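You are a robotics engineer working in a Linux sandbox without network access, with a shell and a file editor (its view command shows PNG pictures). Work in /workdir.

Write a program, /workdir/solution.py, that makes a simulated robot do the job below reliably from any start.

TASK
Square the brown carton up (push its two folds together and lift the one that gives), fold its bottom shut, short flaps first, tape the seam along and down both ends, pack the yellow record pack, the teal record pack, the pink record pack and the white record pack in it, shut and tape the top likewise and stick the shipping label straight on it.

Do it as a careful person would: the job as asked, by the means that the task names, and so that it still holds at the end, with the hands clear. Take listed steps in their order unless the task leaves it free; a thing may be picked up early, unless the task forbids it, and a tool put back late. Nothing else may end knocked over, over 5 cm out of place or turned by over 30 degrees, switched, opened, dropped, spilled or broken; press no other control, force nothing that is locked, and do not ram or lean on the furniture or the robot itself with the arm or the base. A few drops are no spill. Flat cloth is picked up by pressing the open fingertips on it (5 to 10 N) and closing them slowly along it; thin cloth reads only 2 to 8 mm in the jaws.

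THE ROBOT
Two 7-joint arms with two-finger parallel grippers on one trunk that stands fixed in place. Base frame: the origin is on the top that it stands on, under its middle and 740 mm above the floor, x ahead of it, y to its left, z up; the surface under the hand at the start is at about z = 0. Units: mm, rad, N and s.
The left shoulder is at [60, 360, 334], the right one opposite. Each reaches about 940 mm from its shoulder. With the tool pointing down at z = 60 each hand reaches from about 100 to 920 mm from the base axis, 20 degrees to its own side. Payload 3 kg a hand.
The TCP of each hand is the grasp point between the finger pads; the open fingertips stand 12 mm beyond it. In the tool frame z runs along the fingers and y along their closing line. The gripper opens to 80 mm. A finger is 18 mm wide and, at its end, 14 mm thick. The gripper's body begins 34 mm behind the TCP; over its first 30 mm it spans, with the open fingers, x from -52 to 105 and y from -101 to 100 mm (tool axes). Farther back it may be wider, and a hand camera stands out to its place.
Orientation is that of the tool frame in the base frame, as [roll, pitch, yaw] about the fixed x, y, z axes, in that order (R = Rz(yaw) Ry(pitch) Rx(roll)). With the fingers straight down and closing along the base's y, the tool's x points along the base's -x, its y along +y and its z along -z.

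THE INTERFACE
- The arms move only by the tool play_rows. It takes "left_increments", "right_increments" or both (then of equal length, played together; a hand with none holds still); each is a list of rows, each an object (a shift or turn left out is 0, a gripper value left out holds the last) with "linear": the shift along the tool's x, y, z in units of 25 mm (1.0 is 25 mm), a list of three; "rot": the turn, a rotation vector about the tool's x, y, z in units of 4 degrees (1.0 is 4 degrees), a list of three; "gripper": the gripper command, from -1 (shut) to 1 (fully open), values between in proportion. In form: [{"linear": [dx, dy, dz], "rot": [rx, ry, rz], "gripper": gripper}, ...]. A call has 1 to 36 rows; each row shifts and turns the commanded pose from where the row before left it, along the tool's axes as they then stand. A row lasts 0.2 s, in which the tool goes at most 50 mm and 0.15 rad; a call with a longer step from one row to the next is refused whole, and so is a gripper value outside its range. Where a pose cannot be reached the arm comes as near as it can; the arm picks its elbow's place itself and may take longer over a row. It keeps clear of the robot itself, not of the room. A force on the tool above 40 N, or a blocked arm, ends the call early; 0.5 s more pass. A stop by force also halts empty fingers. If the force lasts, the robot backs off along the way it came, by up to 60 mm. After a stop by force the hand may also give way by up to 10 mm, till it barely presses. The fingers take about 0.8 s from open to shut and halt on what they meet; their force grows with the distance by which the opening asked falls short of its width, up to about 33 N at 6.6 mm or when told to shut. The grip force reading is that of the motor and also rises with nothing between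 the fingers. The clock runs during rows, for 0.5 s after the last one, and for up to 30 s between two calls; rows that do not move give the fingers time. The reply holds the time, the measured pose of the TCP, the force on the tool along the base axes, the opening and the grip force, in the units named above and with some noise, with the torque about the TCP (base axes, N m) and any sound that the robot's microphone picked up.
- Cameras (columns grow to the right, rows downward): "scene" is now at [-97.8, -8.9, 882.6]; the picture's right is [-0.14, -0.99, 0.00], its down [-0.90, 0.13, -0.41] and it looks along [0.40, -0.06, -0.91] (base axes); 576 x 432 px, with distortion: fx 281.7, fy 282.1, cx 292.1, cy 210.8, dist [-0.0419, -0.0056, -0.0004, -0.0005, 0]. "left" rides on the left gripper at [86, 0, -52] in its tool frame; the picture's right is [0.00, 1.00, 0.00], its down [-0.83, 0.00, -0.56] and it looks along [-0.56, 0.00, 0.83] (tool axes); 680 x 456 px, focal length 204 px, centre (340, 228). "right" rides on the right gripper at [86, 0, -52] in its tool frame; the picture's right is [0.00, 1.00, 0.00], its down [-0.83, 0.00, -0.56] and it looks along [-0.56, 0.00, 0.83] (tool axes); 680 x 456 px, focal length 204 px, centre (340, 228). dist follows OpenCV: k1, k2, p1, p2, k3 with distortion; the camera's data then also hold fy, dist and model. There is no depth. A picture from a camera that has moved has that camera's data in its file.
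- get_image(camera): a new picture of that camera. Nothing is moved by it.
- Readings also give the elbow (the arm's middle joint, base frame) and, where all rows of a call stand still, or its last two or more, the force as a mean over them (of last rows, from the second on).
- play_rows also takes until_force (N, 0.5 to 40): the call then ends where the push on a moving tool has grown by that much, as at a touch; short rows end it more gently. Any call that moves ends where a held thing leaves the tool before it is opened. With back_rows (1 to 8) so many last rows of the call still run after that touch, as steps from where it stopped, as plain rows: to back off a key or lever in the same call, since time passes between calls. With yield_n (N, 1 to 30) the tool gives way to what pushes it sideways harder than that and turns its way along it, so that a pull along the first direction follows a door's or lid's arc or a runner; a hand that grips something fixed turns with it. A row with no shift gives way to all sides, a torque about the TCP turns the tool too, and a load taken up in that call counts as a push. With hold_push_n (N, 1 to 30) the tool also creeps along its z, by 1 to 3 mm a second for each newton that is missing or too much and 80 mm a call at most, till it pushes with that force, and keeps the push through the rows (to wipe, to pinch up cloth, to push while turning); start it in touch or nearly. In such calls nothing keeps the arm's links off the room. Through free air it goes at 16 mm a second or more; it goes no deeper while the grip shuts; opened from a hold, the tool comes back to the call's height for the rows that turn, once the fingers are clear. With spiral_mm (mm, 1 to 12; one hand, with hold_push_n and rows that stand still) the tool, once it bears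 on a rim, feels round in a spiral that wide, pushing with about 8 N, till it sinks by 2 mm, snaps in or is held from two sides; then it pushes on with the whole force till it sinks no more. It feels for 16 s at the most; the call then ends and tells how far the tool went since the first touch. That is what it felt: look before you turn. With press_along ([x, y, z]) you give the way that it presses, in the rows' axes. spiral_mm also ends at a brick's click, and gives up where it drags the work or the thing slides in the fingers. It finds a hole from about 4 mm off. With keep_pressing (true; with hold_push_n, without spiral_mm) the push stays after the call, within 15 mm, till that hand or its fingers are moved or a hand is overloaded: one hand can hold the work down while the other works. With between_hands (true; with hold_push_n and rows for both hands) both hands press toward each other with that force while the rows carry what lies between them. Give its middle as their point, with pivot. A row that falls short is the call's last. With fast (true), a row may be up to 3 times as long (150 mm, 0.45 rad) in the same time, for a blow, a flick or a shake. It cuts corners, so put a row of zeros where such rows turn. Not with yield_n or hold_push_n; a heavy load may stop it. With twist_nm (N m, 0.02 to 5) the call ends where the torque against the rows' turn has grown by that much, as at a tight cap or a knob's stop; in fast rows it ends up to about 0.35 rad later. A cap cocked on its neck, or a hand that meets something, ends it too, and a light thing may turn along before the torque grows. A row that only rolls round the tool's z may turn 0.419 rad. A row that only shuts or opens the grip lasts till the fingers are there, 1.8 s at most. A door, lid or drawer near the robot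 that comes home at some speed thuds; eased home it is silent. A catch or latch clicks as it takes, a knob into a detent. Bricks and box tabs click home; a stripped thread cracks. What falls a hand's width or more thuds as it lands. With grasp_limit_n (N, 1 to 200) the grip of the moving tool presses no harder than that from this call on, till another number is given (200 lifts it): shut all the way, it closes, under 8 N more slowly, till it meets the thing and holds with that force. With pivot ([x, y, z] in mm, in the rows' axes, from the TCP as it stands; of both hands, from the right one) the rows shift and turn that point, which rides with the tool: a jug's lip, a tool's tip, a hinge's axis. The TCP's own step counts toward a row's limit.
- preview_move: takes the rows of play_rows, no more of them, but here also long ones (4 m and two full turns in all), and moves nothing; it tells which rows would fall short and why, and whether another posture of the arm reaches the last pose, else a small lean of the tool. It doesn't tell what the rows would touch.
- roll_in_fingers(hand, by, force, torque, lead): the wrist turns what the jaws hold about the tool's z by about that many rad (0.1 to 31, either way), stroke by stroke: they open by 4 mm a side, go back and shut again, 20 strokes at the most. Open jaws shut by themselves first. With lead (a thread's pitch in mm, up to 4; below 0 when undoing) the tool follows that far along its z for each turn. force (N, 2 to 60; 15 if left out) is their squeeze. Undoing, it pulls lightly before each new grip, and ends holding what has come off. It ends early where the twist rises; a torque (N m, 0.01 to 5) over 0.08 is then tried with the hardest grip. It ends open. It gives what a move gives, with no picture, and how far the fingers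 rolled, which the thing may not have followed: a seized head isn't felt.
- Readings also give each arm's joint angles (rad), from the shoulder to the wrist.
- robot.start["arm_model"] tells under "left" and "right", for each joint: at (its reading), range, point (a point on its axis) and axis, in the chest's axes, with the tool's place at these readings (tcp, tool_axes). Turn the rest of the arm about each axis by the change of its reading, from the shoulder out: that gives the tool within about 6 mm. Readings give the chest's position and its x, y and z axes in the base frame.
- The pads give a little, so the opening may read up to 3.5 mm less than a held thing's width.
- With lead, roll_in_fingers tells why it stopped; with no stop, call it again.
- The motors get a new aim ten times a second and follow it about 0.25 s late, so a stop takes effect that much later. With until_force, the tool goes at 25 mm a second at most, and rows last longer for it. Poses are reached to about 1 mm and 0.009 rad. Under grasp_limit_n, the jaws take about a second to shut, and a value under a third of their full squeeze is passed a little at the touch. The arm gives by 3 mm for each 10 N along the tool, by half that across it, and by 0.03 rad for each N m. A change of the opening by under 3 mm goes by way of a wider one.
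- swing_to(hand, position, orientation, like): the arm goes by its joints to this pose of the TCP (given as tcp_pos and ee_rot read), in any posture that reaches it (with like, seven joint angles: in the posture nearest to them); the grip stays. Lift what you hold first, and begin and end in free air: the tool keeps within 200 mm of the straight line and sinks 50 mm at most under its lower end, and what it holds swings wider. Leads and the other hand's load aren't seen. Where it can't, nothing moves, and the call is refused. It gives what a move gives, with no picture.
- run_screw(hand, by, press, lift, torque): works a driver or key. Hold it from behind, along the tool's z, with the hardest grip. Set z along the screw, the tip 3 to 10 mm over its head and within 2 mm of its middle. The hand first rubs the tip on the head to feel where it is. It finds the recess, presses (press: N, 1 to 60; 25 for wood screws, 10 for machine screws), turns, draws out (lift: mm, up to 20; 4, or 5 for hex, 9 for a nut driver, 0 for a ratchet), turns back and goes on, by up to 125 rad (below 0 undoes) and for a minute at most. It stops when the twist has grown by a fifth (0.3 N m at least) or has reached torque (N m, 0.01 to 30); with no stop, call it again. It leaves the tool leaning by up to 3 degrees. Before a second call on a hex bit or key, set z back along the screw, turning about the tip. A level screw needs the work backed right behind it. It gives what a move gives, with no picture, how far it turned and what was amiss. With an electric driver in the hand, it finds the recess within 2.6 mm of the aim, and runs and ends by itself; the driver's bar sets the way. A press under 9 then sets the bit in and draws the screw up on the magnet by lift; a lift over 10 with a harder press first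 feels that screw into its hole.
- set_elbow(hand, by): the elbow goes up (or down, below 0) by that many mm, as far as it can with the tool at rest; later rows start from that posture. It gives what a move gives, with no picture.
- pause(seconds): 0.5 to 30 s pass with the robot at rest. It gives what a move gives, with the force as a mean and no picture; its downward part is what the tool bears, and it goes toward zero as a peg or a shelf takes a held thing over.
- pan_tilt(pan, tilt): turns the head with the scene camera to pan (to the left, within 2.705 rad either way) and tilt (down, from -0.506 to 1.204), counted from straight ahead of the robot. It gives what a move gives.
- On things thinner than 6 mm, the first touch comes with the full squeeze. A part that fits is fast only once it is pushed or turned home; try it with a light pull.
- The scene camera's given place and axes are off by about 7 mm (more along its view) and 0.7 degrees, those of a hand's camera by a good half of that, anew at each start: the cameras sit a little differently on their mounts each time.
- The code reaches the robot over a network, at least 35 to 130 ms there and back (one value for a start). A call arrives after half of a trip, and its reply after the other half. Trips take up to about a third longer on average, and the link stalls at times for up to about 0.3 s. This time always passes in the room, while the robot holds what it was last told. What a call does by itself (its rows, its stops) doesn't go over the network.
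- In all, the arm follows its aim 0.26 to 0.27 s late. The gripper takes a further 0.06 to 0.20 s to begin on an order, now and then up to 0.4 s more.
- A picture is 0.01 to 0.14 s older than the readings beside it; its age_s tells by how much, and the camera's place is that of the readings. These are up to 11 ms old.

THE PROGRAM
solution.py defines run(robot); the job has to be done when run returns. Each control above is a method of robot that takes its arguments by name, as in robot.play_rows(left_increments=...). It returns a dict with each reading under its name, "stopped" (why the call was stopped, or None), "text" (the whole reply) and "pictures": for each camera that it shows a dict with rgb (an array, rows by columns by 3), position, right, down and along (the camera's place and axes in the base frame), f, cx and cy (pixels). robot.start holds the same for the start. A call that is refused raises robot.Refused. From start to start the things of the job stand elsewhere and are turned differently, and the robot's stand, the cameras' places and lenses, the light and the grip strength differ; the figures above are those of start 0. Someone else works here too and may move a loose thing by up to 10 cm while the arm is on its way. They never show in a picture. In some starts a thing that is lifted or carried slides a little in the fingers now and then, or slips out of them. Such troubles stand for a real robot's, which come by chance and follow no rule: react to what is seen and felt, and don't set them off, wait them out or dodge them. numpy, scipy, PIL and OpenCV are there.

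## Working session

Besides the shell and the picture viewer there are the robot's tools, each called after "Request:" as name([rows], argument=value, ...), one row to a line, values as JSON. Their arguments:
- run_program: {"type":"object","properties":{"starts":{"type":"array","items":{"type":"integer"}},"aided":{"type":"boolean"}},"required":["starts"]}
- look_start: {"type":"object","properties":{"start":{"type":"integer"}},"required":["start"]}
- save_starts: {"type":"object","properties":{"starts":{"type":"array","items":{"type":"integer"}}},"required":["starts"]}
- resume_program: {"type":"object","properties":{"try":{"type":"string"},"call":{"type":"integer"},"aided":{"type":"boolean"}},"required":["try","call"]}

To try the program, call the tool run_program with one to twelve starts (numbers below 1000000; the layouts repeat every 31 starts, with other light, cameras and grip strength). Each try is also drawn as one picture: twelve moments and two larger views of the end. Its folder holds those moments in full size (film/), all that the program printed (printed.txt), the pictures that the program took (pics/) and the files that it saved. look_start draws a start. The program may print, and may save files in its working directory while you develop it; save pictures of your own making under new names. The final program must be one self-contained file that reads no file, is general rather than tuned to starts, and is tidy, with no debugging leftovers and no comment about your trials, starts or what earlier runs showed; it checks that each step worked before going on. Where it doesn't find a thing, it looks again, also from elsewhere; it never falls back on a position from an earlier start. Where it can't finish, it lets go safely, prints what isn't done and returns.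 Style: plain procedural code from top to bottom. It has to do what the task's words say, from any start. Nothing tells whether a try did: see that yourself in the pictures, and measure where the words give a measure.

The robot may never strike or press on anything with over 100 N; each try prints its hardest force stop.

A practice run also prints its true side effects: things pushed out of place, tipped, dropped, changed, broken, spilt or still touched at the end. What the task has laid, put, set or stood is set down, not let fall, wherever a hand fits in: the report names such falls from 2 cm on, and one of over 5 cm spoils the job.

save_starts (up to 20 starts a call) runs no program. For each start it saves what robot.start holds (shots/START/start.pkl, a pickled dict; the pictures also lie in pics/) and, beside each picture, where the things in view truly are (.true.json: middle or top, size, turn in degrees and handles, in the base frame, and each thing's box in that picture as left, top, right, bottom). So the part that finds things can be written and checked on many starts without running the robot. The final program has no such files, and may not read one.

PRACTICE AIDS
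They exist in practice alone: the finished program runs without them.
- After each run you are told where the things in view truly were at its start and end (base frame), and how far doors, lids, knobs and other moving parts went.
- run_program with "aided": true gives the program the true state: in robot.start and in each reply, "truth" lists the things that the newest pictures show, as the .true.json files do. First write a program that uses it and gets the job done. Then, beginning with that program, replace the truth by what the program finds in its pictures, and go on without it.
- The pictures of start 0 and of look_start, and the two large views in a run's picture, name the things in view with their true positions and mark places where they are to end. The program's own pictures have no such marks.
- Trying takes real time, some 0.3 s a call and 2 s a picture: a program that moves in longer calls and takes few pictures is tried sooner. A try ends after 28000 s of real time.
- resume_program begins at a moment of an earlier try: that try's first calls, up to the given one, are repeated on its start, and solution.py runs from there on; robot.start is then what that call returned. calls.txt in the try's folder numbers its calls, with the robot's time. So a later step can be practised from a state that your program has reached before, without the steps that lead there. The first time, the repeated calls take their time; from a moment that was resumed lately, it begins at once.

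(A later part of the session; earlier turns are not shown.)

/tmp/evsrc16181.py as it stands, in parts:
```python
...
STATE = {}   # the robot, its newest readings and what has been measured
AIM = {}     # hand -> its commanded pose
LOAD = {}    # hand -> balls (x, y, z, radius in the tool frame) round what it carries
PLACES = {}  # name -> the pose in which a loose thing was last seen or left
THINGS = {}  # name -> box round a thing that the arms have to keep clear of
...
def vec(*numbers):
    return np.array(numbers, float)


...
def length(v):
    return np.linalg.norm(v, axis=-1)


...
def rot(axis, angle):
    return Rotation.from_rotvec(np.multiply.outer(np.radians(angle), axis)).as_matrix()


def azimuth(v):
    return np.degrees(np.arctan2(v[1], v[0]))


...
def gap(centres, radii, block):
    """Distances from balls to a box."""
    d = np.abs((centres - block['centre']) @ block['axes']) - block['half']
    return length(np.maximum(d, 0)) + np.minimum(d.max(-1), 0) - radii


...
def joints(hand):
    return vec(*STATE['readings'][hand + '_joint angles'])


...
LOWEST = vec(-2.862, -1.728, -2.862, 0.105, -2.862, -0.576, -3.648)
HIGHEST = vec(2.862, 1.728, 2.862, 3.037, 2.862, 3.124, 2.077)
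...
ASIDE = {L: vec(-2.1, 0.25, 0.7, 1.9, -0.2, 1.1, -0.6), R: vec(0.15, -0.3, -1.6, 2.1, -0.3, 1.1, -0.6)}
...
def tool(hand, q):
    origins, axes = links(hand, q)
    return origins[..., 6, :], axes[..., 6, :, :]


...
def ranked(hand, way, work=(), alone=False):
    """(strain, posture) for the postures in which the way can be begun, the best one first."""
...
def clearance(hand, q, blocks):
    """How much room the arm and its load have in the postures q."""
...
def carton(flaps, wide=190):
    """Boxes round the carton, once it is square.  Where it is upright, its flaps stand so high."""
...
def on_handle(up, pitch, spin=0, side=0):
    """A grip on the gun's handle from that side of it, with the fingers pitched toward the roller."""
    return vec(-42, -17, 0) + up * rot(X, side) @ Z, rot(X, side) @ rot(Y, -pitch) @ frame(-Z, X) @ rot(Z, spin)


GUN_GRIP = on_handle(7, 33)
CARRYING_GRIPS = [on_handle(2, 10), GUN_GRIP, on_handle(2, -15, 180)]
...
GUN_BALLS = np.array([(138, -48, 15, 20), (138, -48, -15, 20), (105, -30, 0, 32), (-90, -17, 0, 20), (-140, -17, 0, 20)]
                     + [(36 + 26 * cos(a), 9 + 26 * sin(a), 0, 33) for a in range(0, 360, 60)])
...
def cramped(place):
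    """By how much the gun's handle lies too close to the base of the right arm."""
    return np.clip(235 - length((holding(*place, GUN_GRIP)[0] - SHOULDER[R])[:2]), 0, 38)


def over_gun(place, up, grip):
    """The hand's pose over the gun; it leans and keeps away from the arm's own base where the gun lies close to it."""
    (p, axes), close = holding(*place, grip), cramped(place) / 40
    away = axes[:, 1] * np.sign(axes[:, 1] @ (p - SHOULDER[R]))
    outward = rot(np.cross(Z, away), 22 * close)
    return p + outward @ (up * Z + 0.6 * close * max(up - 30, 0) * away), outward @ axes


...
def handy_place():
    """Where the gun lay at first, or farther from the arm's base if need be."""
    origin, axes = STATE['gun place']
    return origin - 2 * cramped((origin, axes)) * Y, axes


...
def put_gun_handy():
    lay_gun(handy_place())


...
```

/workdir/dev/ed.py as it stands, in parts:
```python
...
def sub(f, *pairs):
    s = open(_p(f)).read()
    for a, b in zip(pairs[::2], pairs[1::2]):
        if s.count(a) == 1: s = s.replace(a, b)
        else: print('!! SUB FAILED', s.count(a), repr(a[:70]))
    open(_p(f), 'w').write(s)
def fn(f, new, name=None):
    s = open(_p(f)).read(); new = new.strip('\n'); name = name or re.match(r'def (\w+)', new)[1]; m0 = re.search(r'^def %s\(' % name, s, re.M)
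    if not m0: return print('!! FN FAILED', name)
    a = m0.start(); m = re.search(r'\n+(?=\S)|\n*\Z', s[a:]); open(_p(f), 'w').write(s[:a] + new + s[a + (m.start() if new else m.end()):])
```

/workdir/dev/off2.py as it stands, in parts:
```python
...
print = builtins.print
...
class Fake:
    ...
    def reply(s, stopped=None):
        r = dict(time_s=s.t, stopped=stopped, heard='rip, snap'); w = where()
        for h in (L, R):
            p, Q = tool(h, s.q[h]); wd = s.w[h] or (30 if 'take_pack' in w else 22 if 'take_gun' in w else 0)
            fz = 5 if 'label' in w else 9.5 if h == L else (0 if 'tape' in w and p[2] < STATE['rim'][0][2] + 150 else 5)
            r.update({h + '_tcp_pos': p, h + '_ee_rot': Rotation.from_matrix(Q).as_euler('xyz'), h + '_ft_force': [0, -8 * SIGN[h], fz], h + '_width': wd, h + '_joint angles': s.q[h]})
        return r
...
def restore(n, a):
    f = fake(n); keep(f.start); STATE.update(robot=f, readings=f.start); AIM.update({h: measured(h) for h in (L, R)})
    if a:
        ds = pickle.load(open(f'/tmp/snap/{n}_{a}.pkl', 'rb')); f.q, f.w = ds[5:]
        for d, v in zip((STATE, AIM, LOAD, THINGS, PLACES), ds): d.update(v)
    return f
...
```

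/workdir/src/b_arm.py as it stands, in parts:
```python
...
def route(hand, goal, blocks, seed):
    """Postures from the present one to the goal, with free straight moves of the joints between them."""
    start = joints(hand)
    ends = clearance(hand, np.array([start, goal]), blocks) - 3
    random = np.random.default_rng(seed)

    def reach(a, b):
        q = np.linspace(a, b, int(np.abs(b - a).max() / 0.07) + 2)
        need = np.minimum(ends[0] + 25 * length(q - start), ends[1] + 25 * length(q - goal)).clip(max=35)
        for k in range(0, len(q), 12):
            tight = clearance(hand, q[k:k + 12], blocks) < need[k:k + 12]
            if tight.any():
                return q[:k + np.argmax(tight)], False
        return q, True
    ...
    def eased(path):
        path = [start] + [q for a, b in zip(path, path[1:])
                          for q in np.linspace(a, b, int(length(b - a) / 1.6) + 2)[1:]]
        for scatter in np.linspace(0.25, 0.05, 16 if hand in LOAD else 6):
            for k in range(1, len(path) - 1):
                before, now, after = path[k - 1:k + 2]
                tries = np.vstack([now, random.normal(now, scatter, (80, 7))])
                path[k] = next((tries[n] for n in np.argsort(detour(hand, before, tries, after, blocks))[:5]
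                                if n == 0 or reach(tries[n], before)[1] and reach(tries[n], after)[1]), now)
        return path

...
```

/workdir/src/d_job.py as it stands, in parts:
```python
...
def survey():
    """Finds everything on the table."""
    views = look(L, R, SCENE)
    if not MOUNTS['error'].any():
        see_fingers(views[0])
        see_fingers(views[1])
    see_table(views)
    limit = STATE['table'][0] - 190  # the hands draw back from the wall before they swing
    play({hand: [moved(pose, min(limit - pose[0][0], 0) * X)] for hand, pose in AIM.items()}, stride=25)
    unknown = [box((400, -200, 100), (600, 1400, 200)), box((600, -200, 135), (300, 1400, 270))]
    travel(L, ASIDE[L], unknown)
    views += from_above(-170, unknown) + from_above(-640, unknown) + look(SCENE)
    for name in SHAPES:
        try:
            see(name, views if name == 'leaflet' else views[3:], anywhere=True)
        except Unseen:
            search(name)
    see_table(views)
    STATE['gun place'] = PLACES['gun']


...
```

View /tmp/m.png

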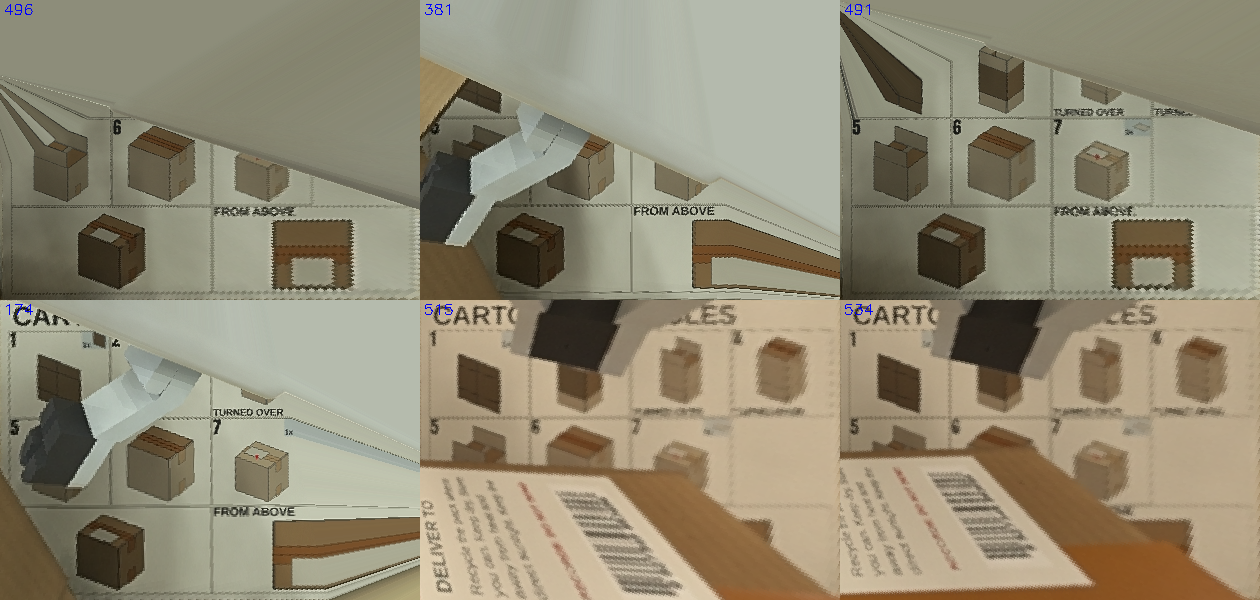

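```bash
cd /workdir/dev; cat off2.py; cat why.py; cat gp.py; cat drop_exp.py; uptime; cat /tmp/o1.txt /tmp/o2.txt | cut -c1-300
```

```text
import json, sys, builtins
sys.path.insert(0, '/workdir/dev')
for _f in ('a_base', 'b_arm', 'c_truth', 'd_job', 'z_dev'): exec(compile(open('/workdir/src/%s.py' % _f).read(), '/workdir/src/%s.py' % _f, 'exec'))
print = builtins.print
GUNS = {0:(154,-582,10),1:(142,-627,-3),2:(222,-617,6),3:(198,-688,13),4:(216,-628,12),5:(165,-617,-7),6:(148,-583,-19),7:(108,-598,-2),8:(167,-594,7),9:(142,-557,-1),10:(163,-579,14),11:(175,-669,0),21:(150,-660,0),25:(158,-598,-2),12:(204,-643,-2),13:(226,-593,0),14:(145,-534,9),15:(138,-606,-20),16:(251,-610,1),17:(150,-646,-8),18:(153,-514,-2),19:(149,-540,-6),20:(180,-508,-4),23:(135,-638,-7),22:(161,-616,14)}
OUT = []
def log(*a):
    if 'COST' in str(a[0]) and float(a[0].split()[1]) > .8: OUT.append('%s:c%s' % (a[1], a[0].split()[1]))
    elif 'Traceback' in str(a[0]) or 'Error' in str(a[0]): print(*a)
class Fake:
    class Refused(Exception): pass
    def __init__(s, n):
        r = pickle.load(open(f'/workdir/shots/{n%31}/start.pkl', 'rb')); s.q = {h: np.array(r[h + '_joint angles']) for h in (L, R)}; s.w = {L: 80., R: 80.}; s.t = 0; s.worst = {}
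        s.start = s.reply()
        s.start['truth'] = [t for c in ['scene','left','right'] for t in json.load(open(f'/workdir/shots/{n%31}/pics/000_{c}.true.json'))['things']]
        g = GUNS.get(n, GUNS[25]); s.start['truth'].append(dict(name='red tape gun', centre=[*g[:2], 29], yaw=g[2]))
    def reply(s, stopped=None):
        r = dict(time_s=s.t, stopped=stopped, heard='rip, snap'); w = where()
        for h in (L, R):
            p, Q = tool(h, s.q[h]); wd = s.w[h] or (30 if 'take_pack' in w else 22 if 'take_gun' in w else 0)
            fz = 5 if 'label' in w else 9.5 if h == L else (0 if 'tape' in w and p[2] < STATE['rim'][0][2] + 150 else 5)
            r.update({h + '_tcp_pos': p, h + '_ee_rot': Rotation.from_matrix(Q).as_euler('xyz'), h + '_ft_force': [0, -8 * SIGN[h], fz], h + '_width': wd, h + '_joint angles': s.q[h]})
        return r
    def check(s):
        body = BODY.copy(); B = {}; v = {}
        for h in (L, R):
            body[:6, 2] = BODY[:6, 2] - np.sign(BODY[:6, 2]) * (40 - s.w[h] / 2); B[h] = c, r = balls(h, s.q[h], body)
            v['lim' + h[0]] = np.minimum(s.q[h] - LOWEST, HIGHEST - s.q[h]).min() * 200; v['own' + h[0]] = apart(c[:30], r[:30], c[-10:], r[-10:])
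            for n, b in [*zip(('post', 'foot', 'bracket', 'table'), FIXED), *THINGS.items()]: v[h[0] + '-' + n] = gap(c[6:-4], r[6:-4], b).min()
        v['arms'] = apart(*B[L], *B[R])
        if R in LOAD:
            ld = LOAD[R]; p, Q = tool(R, s.q[R]); c = p + ld[:, :3] @ Q.T
            for n, b in [('post', FIXED[0]), *THINGS.items()]: v['load-' + n] = gap(c, ld[:, 3], b).min() + 12
            if 'lay_label' not in where(): v['load-L'] = apart(c, ld[:, 3], *B[L]) + 8
        w = where().split('/')[0]
        for k in v:
            if v[k] < s.worst.get((w, k), (7,))[0]: s.worst[w, k] = v[k], dict(s.q), room()
    def play_rows(s, **kw):
        hs = [h for h in (L, R) if h + '_increments' in kw]; P = {h: tool(h, s.q[h]) for h in hs}; n = len(kw[hs[0] + '_increments'])
        for k in range(n if 'until_force' not in kw else int(n * (.5 if len(hs) == 2 else .65))):
            for h in hs:
                row = kw[h + '_increments'][k]; p, Q = P[h]
                new = p + Q @ vec(*row['linear']) * 25, Q @ Rotation.from_rotvec(np.radians(vec(*row['rot']) * 4)).as_matrix()
                s.q[h] = trace(h, s.q[h], [P[h], new])[-1, 0]; P[h] = new
                if 'gripper' in row: s.w[h] = 40 * row['gripper'] + 40
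            s.t += .2
            if k % 3 == 0: s.check()
        s.t += .6; s.check(); return s.reply("row's line" if 'until_force' in kw else None)
    def swing_to(s, hand, position, orientation, like):
        for q in np.linspace(s.q[hand], like, 7)[1:]: s.q[hand] = q; s.check()
        s.t += 2.5; return s.reply()
    def set_elbow(s, hand, by):
        qs = postures(hand, tool(hand, s.q[hand]))
        for _ in range(60):
            near = qs[np.abs(qs - s.q[hand]).max(1) < .3]
            if len(near): s.q[hand] = near[np.argmax(links(hand, near)[0][:, 3, 2])]
        s.t += 3; s.check(); return s.reply()
    def get_image(s, camera): return {'pictures': {camera: None}}
def fake(n):
    for d in (STATE, AIM, LOAD, THINGS, PLACES, DEV['truth'], OUT): d.clear()
    DEV['fake'] = 1; DEV['table'] = json.load(open('/workdir/dev/tables.json'))[str(n)]; return Fake(n)
def views(items, out='/tmp/m.png', vs=((0, 90), (20, 25), (180, 15)), sc=.42):
    from model import draw
    cv2.imwrite(out, np.vstack([np.hstack([draw([np.column_stack(balls(h, q)) for h, q in qs.items()], [dict(c=b['centre'], h=b['half'], Q=b['axes'], name='', col=(120,160,200) if b['half'][1] < 700 else (200,220,230)) for b in boxes if b['half'][2] < 400], az, el, c=(250, -50, 250), sc=sc, size=(500, 380)) for az, el in vs]) for qs, boxes in items]))

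import os
os.makedirs('/tmp/snap', exist_ok=True)
_src = open('/workdir/src/b_arm.py').read(); _s = _src[_src.index('def strain'):_src.index('def ranked')].replace('def strain', 'def parts')
exec(_s[:_s.index('    return (np.exp')] + '    return dict(palm=palm, slack=slack*100, arm=arm, own=own, stretch=stretch*100, inward=inward)\n')
def restore(n, a):
    f = fake(n); keep(f.start); STATE.update(robot=f, readings=f.start); AIM.update({h: measured(h) for h in (L, R)})
    if a:
        ds = pickle.load(open(f'/tmp/snap/{n}_{a}.pkl', 'rb')); f.q, f.w = ds[5:]
        for d, v in zip((STATE, AIM, LOAD, THINGS, PLACES), ds): d.update(v)
    return f
def part(n, a=0, b=99):
    f = restore(n, a)
    for k, (what, step, args) in list(enumerate(job()))[a:b + 1]:
        try: step(*args)
        except Trouble as e: OUT.append('STOP %d %s' % (k, e)); break
        pickle.dump([{k: v for k, v in STATE.items() if k != 'robot'}, AIM, LOAD, THINGS, PLACES, f.q, f.w], open(f'/tmp/snap/{n}_{k+1}.pkl', 'wb'))
    return f
HUSH = {'l-table': 4, 'r-gun': 3}
if __name__ == '__main__' and sys.argv[0].endswith('off2.py'):
    a, b = map(int, sys.argv[1].split('-'))
    for n in map(int, sys.argv[2:]):
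        t = time.time()
        try: f = part(n, a, b)
        except FileNotFoundError: continue
        w = ['%s:%s=%d' % (*k, v[0]) for k, v in f.worst.items() if v[0] < HUSH.get(k[1], 99)]
        if w or OUT: print(n, 't%d cpu%d' % (f.t, time.time() - t), *OUT, '|', *w, flush=True)
import sys; A=sys.argv[1:]; sys.argv=['x']
exec(open('/workdir/dev/off2.py').read())
_strain = strain
def strain(*a, **k):
    c = _strain(*a, **k); i = np.argmin(c)
    if c[i] > float(A[1]): print('  ', where()[-40:], a[0], '%.2f' % c[i], a[1][0, i], a[1][-1, i], ' '.join('%s%d' % (n[:2], v[i]) for n, v in parts(*a, **k).items()))
    return c
V = []
for n in map(int, A[2:]):
    f = part(n, int(A[0]), int(A[0])); w = {k: v for k, v in f.worst.items() if v[0] < HUSH.get(k[1], 99)}
    print(n, OUT, {k[1]: round(v[0]) for k, v in w.items()}, corner()[:2])
    if w: v = min(w.values(), key=lambda v: v[0]); V.append((v[1], v[2] + carton(2)))
if V: views(V[:3])
"""gp.py starts: plots the gun's carrying paths (top and side) -> /tmp/m.png"""
import sys; A=sys.argv[1:]; sys.argv=["x"]
exec(open('/workdir/dev/off2.py').read())
_c=Fake.check; P=[]
def check(s):
    _c(s)
    if 'held' in STATE and STATE['held'][0]=='gun':
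        p,Q=tool(R,s.q[R]); P.append(p+Q@((vec(29,-5,0)-GUN_GRIP[0])@GUN_GRIP[1]))
Fake.check=check
ims=[]
for n in A:
    im=np.full((520,480,3),255,np.uint8); T=lambda p:(int(140-.3*p[1]),int(220-.3*p[0])); S=lambda p:(int(140-.3*p[1]),int(510-.3*p[2])); out=[]
    for k,col in ((7,(255,0,0)),(8,(255,160,0)),(19,(0,0,255)),(20,(0,160,255)),(24,(0,150,0))):
        P.clear(); f=part(int(n),k,k); out.append('%d:%.1fm %s'%(k,length(np.diff(P,axis=0)).sum()/1000,' '.join(OUT)))
        for a,b in zip(P,P[1:]): cv2.line(im,T(a),T(b),col,1); cv2.line(im,S(a),S(b),col,1)
        if k==7:
            c=STATE['table']; cv2.rectangle(im,T(c),T(c+vec(-700,1300,0)),(0,0,0)); cv2.circle(im,T(SHOULDER[R]),18,(0,0,0))
            for b in [b for m,b in THINGS.items() if m!='wall']+carton(0):
                C=b['centre']+(np.array([(i,j,l) for i in(-1,1) for j in(-1,1) for l in(-1,1)])*b['half'])@b['axes'].T
                for F in (T,S): cv2.polylines(im,[cv2.convexHull(np.array([F(c) for c in C]))],True,(150,150,150))
    print(n,*out); cv2.putText(im,n,(5,15),0,.5,(0,0,0)); ims.append(im)
while len(ims)%3: ims.append(ims[0]*0)
cv2.imwrite('/tmp/m.png',np.vstack([np.hstack(ims[k:k+3]) for k in range(0,len(ims),3)]))

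def drop_once(rng):
    take_gun([GUN_GRIP])
    lead=[on_seam(GUN_GRIP,*s) for s in ((230, 53, 10, 135, 21), (-60, 53, 10, 135, 21), (-122, 38, 7, 40), (-142, 5, 5))]
    goal=ranked(R,lead,alone=True)[0][1]; blocks=room()+carton(92); path=route(R,goal,blocks,0)
    t=rng.uniform(0,len(path)-1); k=int(t)
    for q in path[1:k+1]: swing(R,q,blocks)
    q=path[k]+(path[k+1]-path[k])*(t-k); swing(R,q,blocks)
    p,Q=measured(R); G=Q@GUN_GRIP[1].T
    STATE.pop('held',None); LOAD.clear()
    with suppress(Trouble): go(R,AIM[R],AIM[R],moved(AIM[R],-70*AIM[R][1][:,2]),grip=80)
    with suppress(Trouble): shift(R,3*Z)
    command('pause',seconds=1.5)
    log('DROP',p.round(),'gz',G[:,2].round(1))
def run(robot):
    keep(robot.start); DEV['n']=0
    STATE.update(robot=robot, readings=robot.start); AIM.update({hand: measured(hand) for hand in (L, R)})
    rng=np.random.default_rng(int(abs(robot.start['pictures']['scene']['rgb'].sum())))
    try:
        for s in job()[:7]: assert attempt(*s)
        put_gun_handy()
        for n in range(5):
            drop_once(rng); retreat()
            try: look_again(); log('FOUND',PLACES['gun'][0].round(),'%.0f'%azimuth(PLACES['gun'][1][:,0]),'tilt %.0f'%np.degrees(np.arccos(np.clip(PLACES['gun'][1][2,2],-1,1))),(PLACES['gun'][0]+PLACES['gun'][1]@vec(-94,-17,0)).round())
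            finally: t=DEV['truth']['red tape gun']; log('TRUE #%d'%DEV['n'],t['centre'],t['yaw'],t['tilt'],t['handles'],'fresh' if 'red tape gun' in DEV['fresh'] else '')
            put_gun_handy(); log('RECOVERED')
    except Exception as e: log('FAILED',repr(e),[l.split()[-1] for l in traceback.format_exc().split('\n') if 'File' in l])
    look(SCENE)
 00:53:18 up 12:07,  0 users,  load average: 1.89, 3.11, 4.73
0 t1044 cpu410 put_gun_handy/lay_gun/hop:c0.84 | shut.over:r-leaflet=4 shut.hold:r-leaflet=4
7 t1060 cpu202 stand_up/carry/hop_both:c1.48 put_gun_handy/lay_gun/hop:c0.87 shut/hop_both:c1.03 lay_label/hop_both:c0.83 | stand_up:r-leaflet=6 shut.over:r-leaflet=2 shut.hold:r-leaflet=2 shut.out:r-leaflet=4 shut.brace:r-leaflet=5 shut.rise:r-leaflet=4 lay_label:r-wall=6
9 t1038 cpu93 lay_label/hop_both:c0.81 |
11 t1005 cpu82 | shut.over:r-leaflet=4 shut.hold:r-leaflet=4 shut.out:r-leaflet=5 shut.brace:r-leaflet=6 shut.rise:r-leaflet=5
12 t1010 cpu70 | shut.over:r-leaflet=3 shut.hold:r-leaflet=3 shut.out:r-leaflet=4 shut.brace:r-leaflet=5 shut.rise:r-leaflet=4 lay_label:r-leaflet=6
14 t1052 cpu177 lay_label/hop_both:c0.82 |
15 t991 cpu114 | take_label:r-gun=2
16 t428 cpu99 STOP 8 no posture of the arms reaches there |
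21 t1013 cpu87 | shut.over:r-leaflet=5 shut.hold:r-leaflet=6 shut.out:r-leaflet=6 shut.rise:r-leaflet=6
23 t997 cpu64 take_label/hop:c1.50 | take_label:r-gun=0
24 t1013 cpu81 | turn_over:r-feeder=5 splay:r-feeder=5
```

```bash
cd /workdir/dev; export OMP_NUM_THREADS=1; cat > /tmp/t.py <<'EOF'
import sys; sys.argv=['x']
exec(open('off2.py').read())
f=restore(16,8)
print(joints(R), AIM[R][0], handy_place()[0], {k:v['centre'] for k,v in THINGS.items()})
_route=route
def route(hand,goal,blocks,seed):
    print('route',goal,clearance(hand,np.array([joints(hand),goal]),blocks))
    return _route(hand,goal,blocks,seed)
way=[over_gun(handy_place(), up, GUN_GRIP) for up in (70, 30, 0, 30, 70)]
for c,q in ranked(R,way,carton(92))[:30:3]: print('%.2f'%c,q)
try: put_gun_handy()
except Trouble as e: print(e)
EOF
python3 - < /tmp/t.py; python3 gp.py 2 9 5 13 21 25
```

```text
[-1.3  1.4  2.   2.2  0.   1.9 -2.4] [ 336.2 -224.2  452.4] [ 251. -610.   29.] {'wall': array([ 697., -180.,  300.]), 'leaflet': array([ 516.6, -216.7,  135. ]), 'feeder': array([ 283.1, -452.3,   37. ]), 'white': array([ 517., -750.,   92.]), 'pink': array([ 457., -750.,   92.]), 'teal': array([ 317., -800.,   92.]), 'yellow': array([ 517., -610.,   92.])}
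0.51 [-2.5  0.5  0.8  2.6 -2.4 -0.3 -2.5]
0.53 [-2.5  0.5  0.9  2.6 -2.6 -0.3 -2.2]
0.56 [-2.7  0.7  1.3  2.6  2.7 -0.3 -1.1]
0.63 [-2.8  0.9  1.5  2.7  2.2 -0.4 -0.4]
0.69 [-2.3  0.4  0.6  2.7 -2.1 -0.4 -2.7]
0.70 [ 0.4 -0.8 -1.7  2.6  2.5 -0.3 -0.8]
0.70 [ 0.4 -0.9 -1.6  2.7  2.2 -0.4 -0.4]
0.73 [ 0.7 -0.5 -2.4  2.6 -2.4 -0.3 -2.5]
0.76 [-2.5 -1.   1.5  3.   1.8  1.4  0.7]
0.78 [-0.3 -0.2 -0.9  3.   1.3  0.4  0.7]
route [-2.5  0.5  0.8  2.6 -2.4 -0.3 -2.5] [38.6 25.6]
route [-2.7  0.7  1.4  2.6  2.6 -0.3 -0.9] [38.6 25.6]
route [-2.8  1.   1.5  2.7  2.  -0.4 -0.3] [38.6 25.6]
no posture of the arms reaches there
2 7:1.9m  8:1.1m  19:1.9m  20:0.8m  24:0.5m 
9 7:3.3m  8:1.1m  19:2.2m  20:0.8m  24:0.5m 
5 7:2.2m  8:1.1m  19:2.1m  20:0.8m  24:0.5m 
13 7:2.2m  8:1.4m  19:2.0m  20:0.8m  24:0.5m 
21 7:2.0m  8:1.1m  19:1.9m  20:0.8m  24:0.5m 
25 7:2.4m  8:1.4m  19:2.2m  20:0.8m  24:0.6m 
```

View /tmp/m.png

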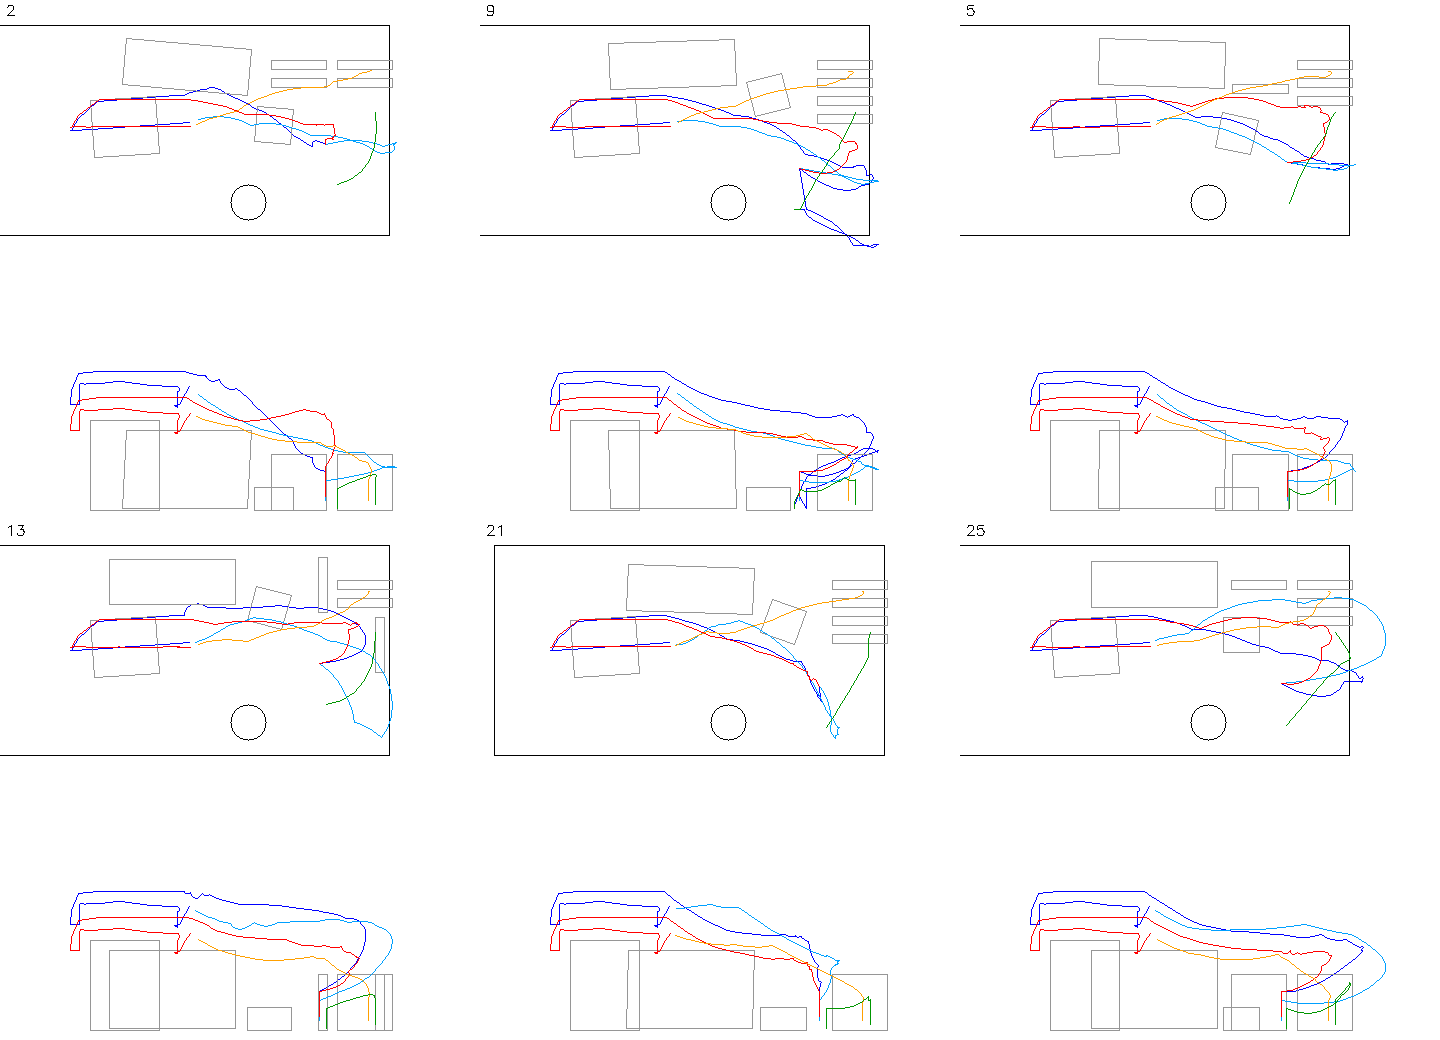

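```bash
cd /workdir/dev; cat ed.py; cat /tmp/all.txt | cut -c1-200 | grep -v "^\(0\|7\|9\|11\|12\|14\|15\|16\|21\|23\|24\) "; cat > _e.py <<'EOF'
from ed import *
fn('b_arm','detour','''def load_place(hand, q):
    p, axes = tool(hand, q)
    return p + axes @ LOAD.get(hand, np.zeros((1, 4)))[:, :3].mean(0)


def detour(hand, before, tries, after, blocks, beeline):
    """For each of the postures tried, how bad it is to pass through it between two others.

    A load might fall, so its way should be short, low and near the beeline.  A swing may miss an awkward posture.
    """
    p = load_place(hand, np.vstack([np.linspace(before, tries, 5), np.linspace(tries, after, 5)]))
    way = (length(np.diff(p, axis=0)) * (1 + p[1:, :, 2] / 300)).sum(0)
    astray = (length((p[:, :, None] - beeline)[..., :2]).min(-1) ** 2).mean(0) / 10
    awkward = ((0.45 - np.minimum(tries - LOWEST, HIGHEST - tries)).clip(0) ** 2).sum(1) * 10
    awkward += (np.abs(tries[:, 1]) - 0.7).clip(0) + np.exp(-clearance(hand, tries, blocks) / 40)
    return ((way + astray if hand in LOAD else 0.4 * way) + 500 * awkward
            + 80 * (length(tries - before) ** 2 + length(tries - after) ** 2))
''')
sub('b_arm','''    random = np.random.default_rng(seed)
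''','''    beeline = np.linspace(load_place(hand, start), load_place(hand, goal), 20)
    random = np.random.default_rng(seed)
''')
sub('b_arm','''                path[k] = next((tries[n] for n in np.argsort(detour(hand, before, tries, after, blocks))[:5]
                                if n == 0''','''                best = np.argsort(detour(hand, before, tries, after, blocks, beeline))[:5]
                path[k] = next((tries[n] for n in best
                                if n == 0''')
sub('d_job','for up in (70, 30, 0, 30, 70)]','for up in (100, 30, 0, 30, 70)]')
EOF
python3 _e.py; export OMP_NUM_THREADS=1; python3 gp.py 2 9 16 13 21 25
```

```text
import re
def _p(f): return f if f.startswith('/') else '/workdir/src/' + f + '.py'
def sub(f, *pairs):
    s = open(_p(f)).read()
    for a, b in zip(pairs[::2], pairs[1::2]):
        if s.count(a) == 1: s = s.replace(a, b)
        else: print('!! SUB FAILED', s.count(a), repr(a[:70]))
    open(_p(f), 'w').write(s)
def fn(f, new, name=None):
    s = open(_p(f)).read(); new = new.strip('\n'); name = name or re.match(r'def (\w+)', new)[1]; m0 = re.search(r'^def %s\(' % name, s, re.M)
    if not m0: return print('!! FN FAILED', name)
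    a = m0.start(); m = re.search(r'\n+(?=\S)|\n*\Z', s[a:]); open(_p(f), 'w').write(s[:a] + new + s[a + (m.start() if new else m.end()):])
2 7:1.9m  8:1.1m  19:1.9m  20:0.8m  24:0.5m 
9 7:3.3m  8:1.1m  19:2.2m  20:0.8m  24:0.5m 
16 7:2.2m  8:0.0m STOP 8 no posture of the arms reaches there 19:2.1m  20:0.8m  24:0.4m 
13 7:2.2m  8:1.4m  19:2.0m  20:0.8m  24:0.5m 
21 7:2.0m  8:1.1m  19:1.9m  20:0.8m  24:0.5m 
25 7:2.4m  8:1.4m  19:2.2m  20:0.8m  24:0.6m Traceback (most recent call last):
  File "/workdir/dev/_e.py", line 2, in <module>
    fn('b_arm','detour','''def load_place(hand, q):
    ~~^^^^^^^^^^^^^^^^^^^^^^^^^^^^^^^^^^^^^^^^^^^^^
        p, axes = tool(hand, q)
        ^^^^^^^^^^^^^^^^^^^^^^^
    ...<14 lines>...
                + 80 * (length(tries - before) ** 2 + length(tries - after) ** 2))
                ^^^^^^^^^^^^^^^^^^^^^^^^^^^^^^^^^^^^^^^^^^^^^^^^^^^^^^^^^^^^^^^^^^
    ''')
    ^^^^
  File "/workdir/dev/ed.py", line 10, in fn
    s = open(_p(f)).read(); new = new.strip('\n'); name = name or re.match(r'def (\w+)', new)[1]; m0 = re.search(r'^def %s\(' % name, s, re.M)
                                                                                                       ~~~~~~~~~^^^^^^^^^^^^^^^^^^^^^^^^^^^^^^
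    return _compile(pattern, flags).search(string)
           ~~~~~~~~^^^^^^^^^^^^^^^^
    p = _compiler.compile(pattern, flags)
    p = _parser.parse(p, flags)
    p = _parse_sub(source, state, flags & SRE_FLAG_VERBOSE, 0)
    itemsappend(_parse(source, state, verbose, nested + 1,
                ~~~~~~^^^^^^^^^^^^^^^^^^^^^^^^^^^^^^^^^^^^
                       not nested and not items))
                       ^^^^^^^^^^^^^^^^^^^^^^^^^
    p = _parse_sub(source, state, sub_verbose, nested + 1)
    itemsappend(_parse(source, state, verbose, nested + 1,
                ~~~~~~^^^^^^^^^^^^^^^^^^^^^^^^^^^^^^^^^^^^
                       not nested and not items))
                       ^^^^^^^^^^^^^^^^^^^^^^^^^
    raise source.error("multiple repeat",
                       source.tell() - here + len(this))
re.PatternError: multiple repeat at position 640 (line 13, column 67)
```

View /tmp/m.png

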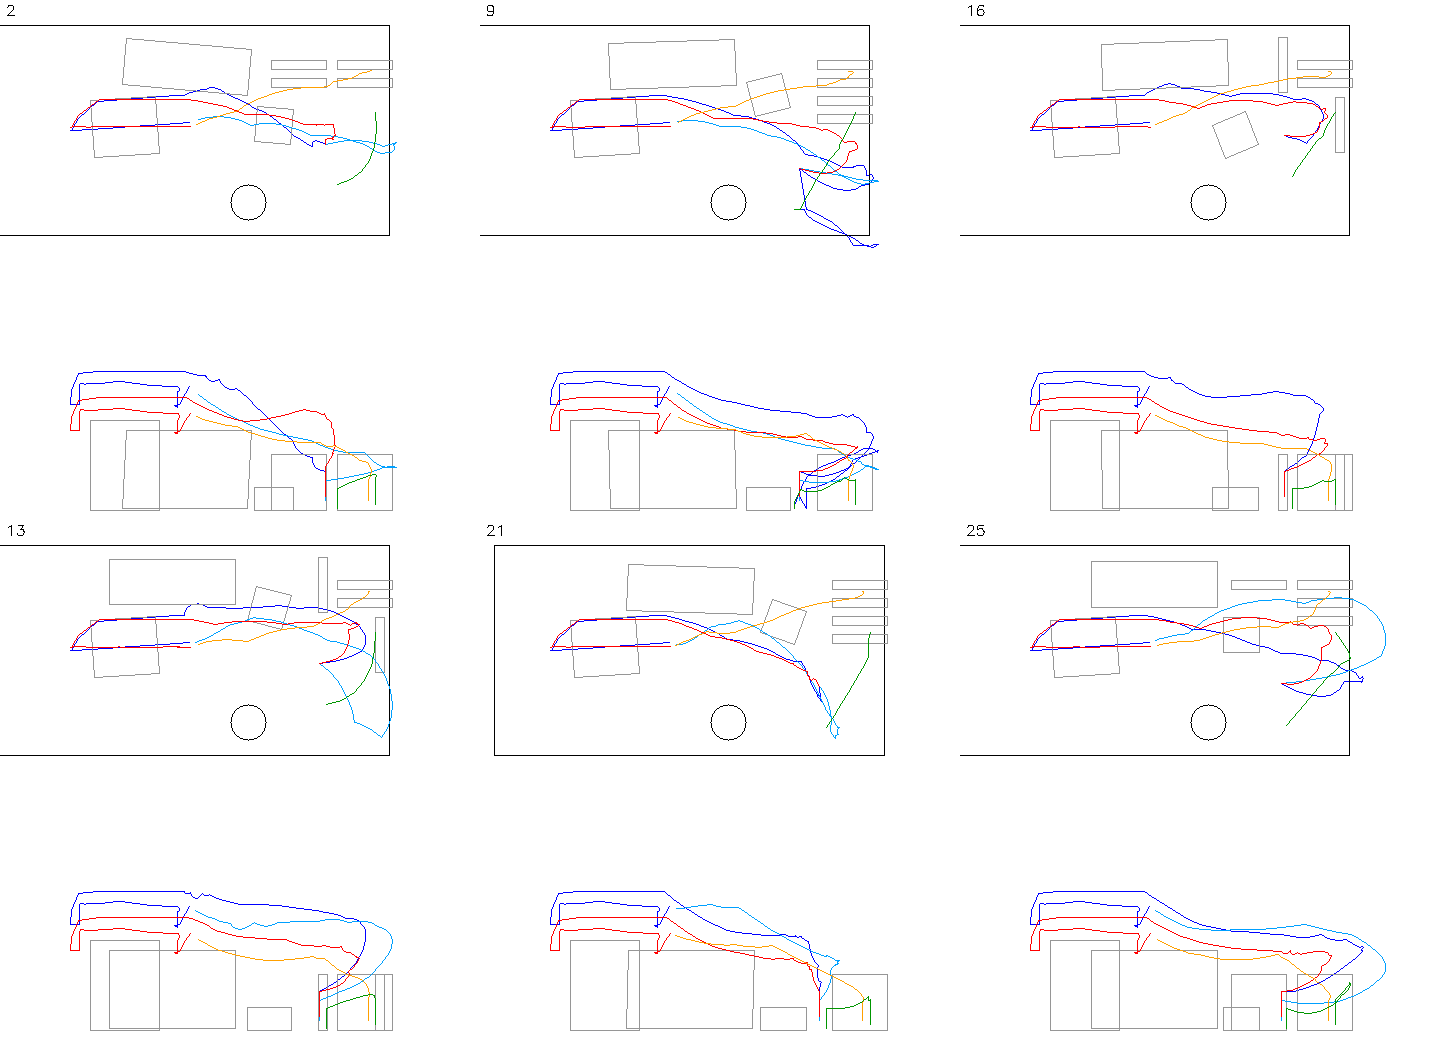

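```bash
cd /workdir/dev; python3 - <<'EOF'
s=open('_e.py').read()
s=s.replace("fn('b_arm','detour','''","fn('b_arm','''").replace("length(tries - after) ** 2))\n''')","length(tries - after) ** 2))\n''','detour')")
open('_e.py','w').write(s)
EOF
python3 _e.py; export OMP_NUM_THREADS=1; cat > /tmp/t.py <<'EOF'
import sys; sys.argv=['x']
exec(open('off2.py').read())
for n in range(26):
    f=restore(n,7); f.q[L]=ASIDE[L]; STATE['readings']=f.reply()
    o,A=STATE['gun place']; out=[]
    del THINGS['gun']
    for dy,turn in ((0,0),(0,15),(-30,15),(-30,25),(-60,25),(-90,25)):
        pl=o+dy*Y,rot(Z,turn)@A
        way=[over_gun(pl,up,GUN_GRIP) for up in (100,30,0)]
        r=[(c,q) for c,q in ranked(R,way,carton(2)) if abs(q[4])<1.7 and q[5]>0]
        out.append('%.2f'%min(r[0][0],9) if r else '----')
    print(n,o[:2],'%d'%azimuth(A[:,0]),*out,PLACES['feeder'][0][:2])
EOF
python3 - < /tmp/t.py > /tmp/t.txt & python3 gp.py 2 9 16 13 21 25; wait; cat /tmp/t.txt
```

```text
2 7:1.8m  8:0.8m  19:1.9m  20:0.7m  24:0.5m 
9 7:2.7m  8:1.4m put_gun_handy/lay_gun/hop:c1.05 19:2.0m  20:0.7m  24:0.6m 
16 7:2.1m  8:0.0m STOP 8 no posture of the arms reaches there 19:2.0m  20:0.7m  24:0.5m 
13 7:2.1m  8:1.1m  19:1.9m  20:0.8m  24:0.5m 
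21 7:2.0m  8:0.7m  19:1.9m  20:0.8m  24:0.6m 
25 7:2.1m  8:1.0m put_gun_handy/lay_gun/hop:c0.84 19:2.0m  20:0.7m  24:0.6m 
0 [ 154. -582.] 9 0.46 0.16 0.13 0.10 0.10 0.10 [ 386. -483.]
1 [ 142. -627.] -3 0.25 0.13 0.11 0.12 0.11 0.09 [ 374. -548.]
2 [ 222. -617.] 6 0.23 0.12 0.10 0.11 0.11 0.09 [ 289. -445.]
3 [ 198. -688.] 13 0.12 0.10 0.09 0.09 0.09 0.09 [ 295. -516.]
4 [ 216. -628.] 12 0.14 0.11 0.21 9.00 9.00 0.64 [ 279. -447.]
5 [ 165. -617.] -7 ---- 0.18 0.13 0.10 0.11 0.11 [ 262. -451.]
6 [ 148. -583.] -19 ---- ---- 3.34 0.20 0.15 0.11 [ 395. -479.]
7 [ 108. -598.] -2 0.45 0.15 0.12 0.11 0.10 0.10 [ 274. -470.]
8 [ 167. -594.] 7 0.44 0.15 0.11 0.10 0.11 0.10 [ 381. -474.]
9 [ 142. -557.] -1 0.41 0.30 0.23 0.15 0.12 0.10 [ 391. -501.]
10 [ 163. -579.] 13 0.36 0.15 0.11 0.10 0.10 0.10 [ 391. -492.]
11 [ 175. -669.] 0 0.12 0.11 0.10 0.10 0.09 0.09 [ 271. -494.]
12 [ 204. -643.] -2 0.19 0.12 0.11 0.11 0.10 0.09 [ 290. -450.]
13 [ 226. -593.] 0 ---- 0.23 0.13 0.11 0.42 0.87 [ 415. -424.]
14 [ 145. -534.] 9 0.17 0.15 0.24 0.17 0.12 0.10 [ 359. -489.]
15 [ 138. -606.] -19 ---- ---- 0.22 0.14 0.11 0.11 [ 372. -507.]
16 [ 251. -610.] 1 0.42 0.15 0.13 1.30 9.00 9.00 [ 259. -462.]
17 [ 150. -646.] -8 0.22 0.13 0.10 0.11 0.11 0.10 [ 373. -508.]
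18 [ 153. -514.] -2 0.64 0.19 0.23 0.20 0.20 0.14 [ 362. -468.]Traceback (most recent call last):
  File "<stdin>", line 10, in <module>
TypeError: 'NoneType' object is not subscriptable
```

View /tmp/m.png

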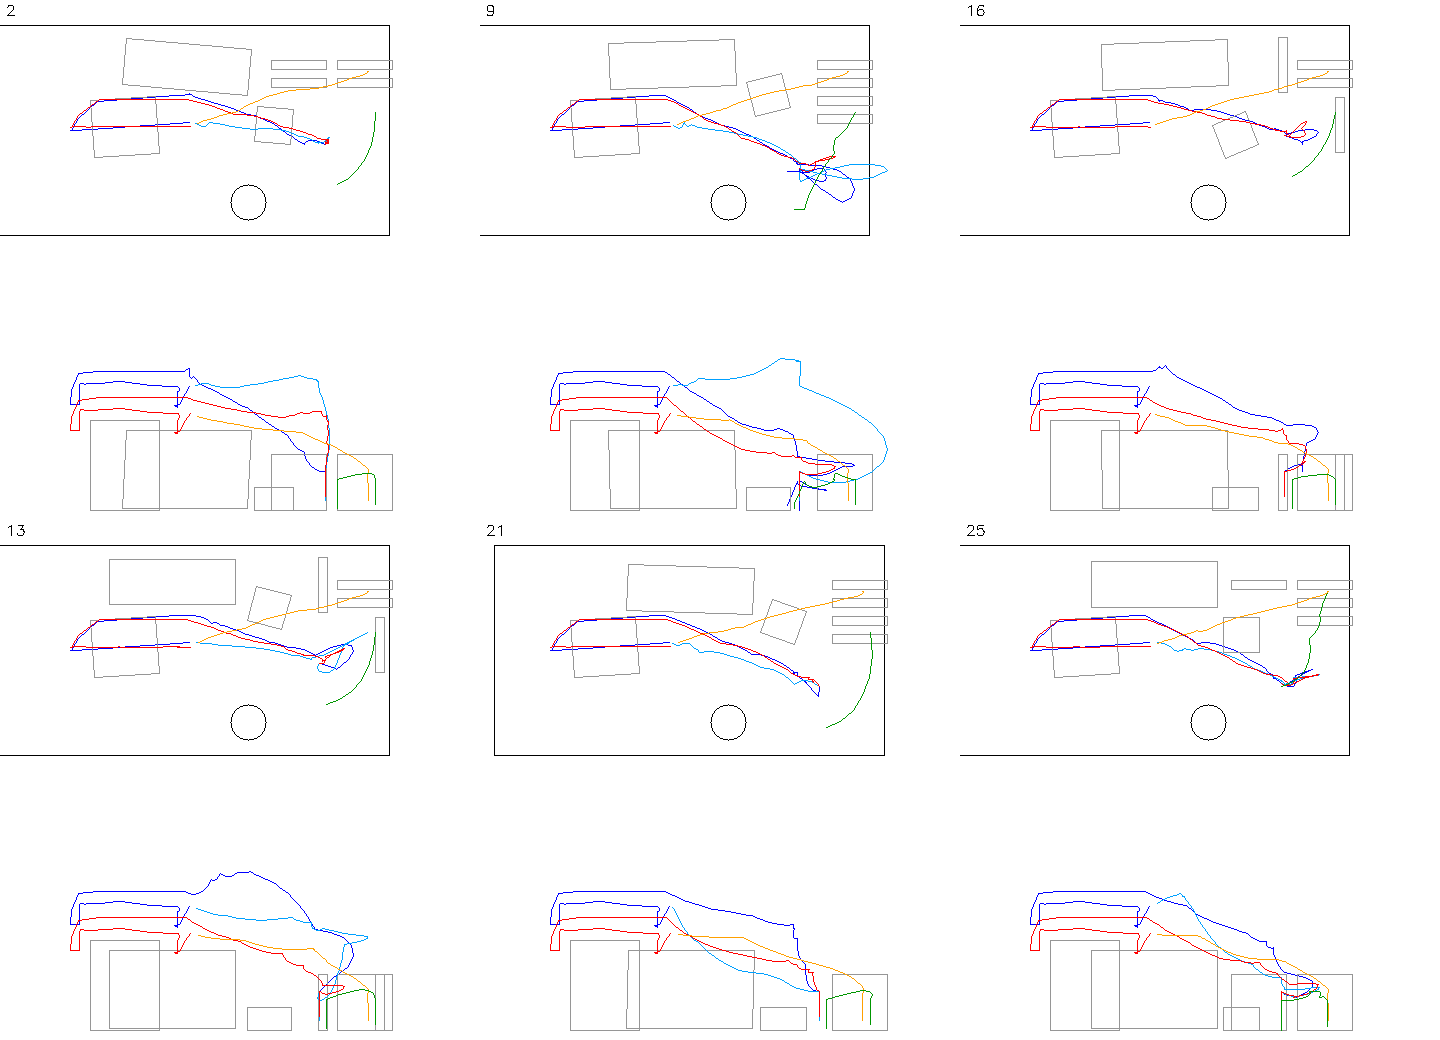

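```bash
cd /workdir/dev; export OMP_NUM_THREADS=1; cat > /tmp/t.py <<'EOF'
import sys; A=sys.argv[1:]; sys.argv=['x']
exec(open('off2.py').read())
for n in map(int,A):
    f=restore(n,1)
    home=STATE['gun place']; out=[]
    del THINGS['gun']
    H=vec(STATE['table'][0]-487,-655,29),rot(Z,22)
    S=STATE['table'] + vec(-180, 75, 29), np.eye(3)
    for g in CARRYING_GRIPS+[on_handle(2,20)]:
        way=[over_gun(home,up,g) for up in (55,30,0,30)]+[over_gun(H,up,g) for up in (30,0,70)]
        c,q=ranked(R,way)[0]
        way=[over_gun(S,up,g) for up in (55,0,50)]+[over_gun(H,50,g)]+[over_gun(home,up,g) for up in (30,0,30,55)]
        c2,q2=ranked(R,way)[0]
        out.append('%.2f/%.2f'%(min(c,9),min(c2,9)))
    print(n,home[0][:2],'%d'%azimuth(home[1][:,0]),'cr%d'%cramped(home),*out,'gap %d'%gap(H[0]+GUN_BALLS[:,:3]@H[1].T,GUN_BALLS[:,3],THINGS['feeder']).min())
EOF
python3 /tmp/t.py $(seq 0 12) > /tmp/t.txt & python3 /tmp/t.py $(seq 13 25) > /tmp/t2.txt; wait; cat /tmp/t.txt /tmp/t2.txt
```

```text
0 [ 154. -582.] 9 cr0 0.58/1.07 0.32/0.35 0.27/0.85 0.74/0.72 gap 102
1 [ 142. -627.] -3 cr0 0.25/0.28 0.19/0.20 0.19/0.20 0.26/0.31 gap 40
2 [ 222. -617.] 6 cr0 0.18/0.22 0.17/0.18 0.14/0.12 0.18/0.19 gap 87
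3 [ 198. -688.] 13 cr0 0.13/0.15 0.11/0.14 0.13/0.08 0.12/0.14 gap 32
4 [ 216. -628.] 12 cr0 0.15/0.19 0.13/0.15 0.13/0.09 0.14/0.15 gap 83
5 [ 165. -617.] -7 cr0 0.44/0.43 0.48/0.44 0.21/0.21 0.46/0.52 gap 74
6 [ 148. -583.] -19 cr5 0.62/5.22 4.92/8.71 0.53/0.55 2.11/2.37 gap 102
7 [ 108. -598.] -2 cr0 0.90/0.97 0.33/0.33 0.21/0.73 0.67/0.70 gap 83
8 [ 167. -594.] 7 cr0 0.57/0.60 0.29/0.30 0.28/0.41 0.51/0.49 gap 102
9 [ 142. -557.] -1 cr18 0.66/0.79 0.41/0.43 0.42/0.42 0.67/0.68 gap 85
10 [ 163. -579.] 13 cr0 0.60/0.89 0.27/0.29 0.27/0.82 0.58/0.58 gap 92
11 [ 175. -669.] 0 cr0 0.14/0.15 0.12/0.14 0.13/0.08 0.14/0.15 gap 35
12 [ 204. -643.] -2 cr0 0.21/0.20 0.16/0.16 0.13/0.08 0.16/0.16 gap 84
13 [ 226. -593.] 0 cr0 0.46/0.48 0.59/0.55 0.20/0.20 0.48/0.48 gap 165
14 [ 145. -534.] 9 cr32 0.29/0.32 0.17/0.20 0.30/0.31 0.23/0.27 gap 78
15 [ 138. -606.] -19 cr0 0.58/2.37 9.00/3.52 0.39/0.40 0.46/2.81 gap 69
16 [ 251. -610.] 1 cr0 0.18/0.24 0.22/0.20 0.15/0.10 0.20/0.19 gap 63
17 [ 150. -646.] -8 cr0 0.19/0.22 0.18/0.18 0.14/0.13 0.18/0.21 gap 66
18 [ 153. -514.] -2 cr38 0.78/0.84 0.65/0.67 0.37/0.39 0.81/0.83 gap 98
19 [ 149. -540.] -6 cr37 0.32/0.35 0.29/0.32 0.19/0.21 0.33/0.36 gap 62
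20 [ 180. -508.] -4 cr38 1.14/1.19 1.61/1.64 0.32/0.34 1.54/1.57 gap 111
21 [ 150. -660.] 0 cr0 0.14/0.18 0.14/0.14 0.13/0.09 0.19/0.15 gap 46
22 [ 161. -616.] 13 cr0 0.18/0.22 0.13/0.15 0.22/0.22 0.16/0.23 gap 58
23 [ 135. -638.] -7 cr0 0.26/0.24 0.18/0.19 0.16/0.18 0.20/0.28 gap 53
24 [ 158. -598.] -2 cr0 0.61/0.93 0.67/0.64 0.30/0.42 2.12/1.17 gap 118
25 [ 158. -598.] -2 cr0 0.61/0.97 0.67/0.72 0.30/0.41 2.12/0.96 gap 83
```

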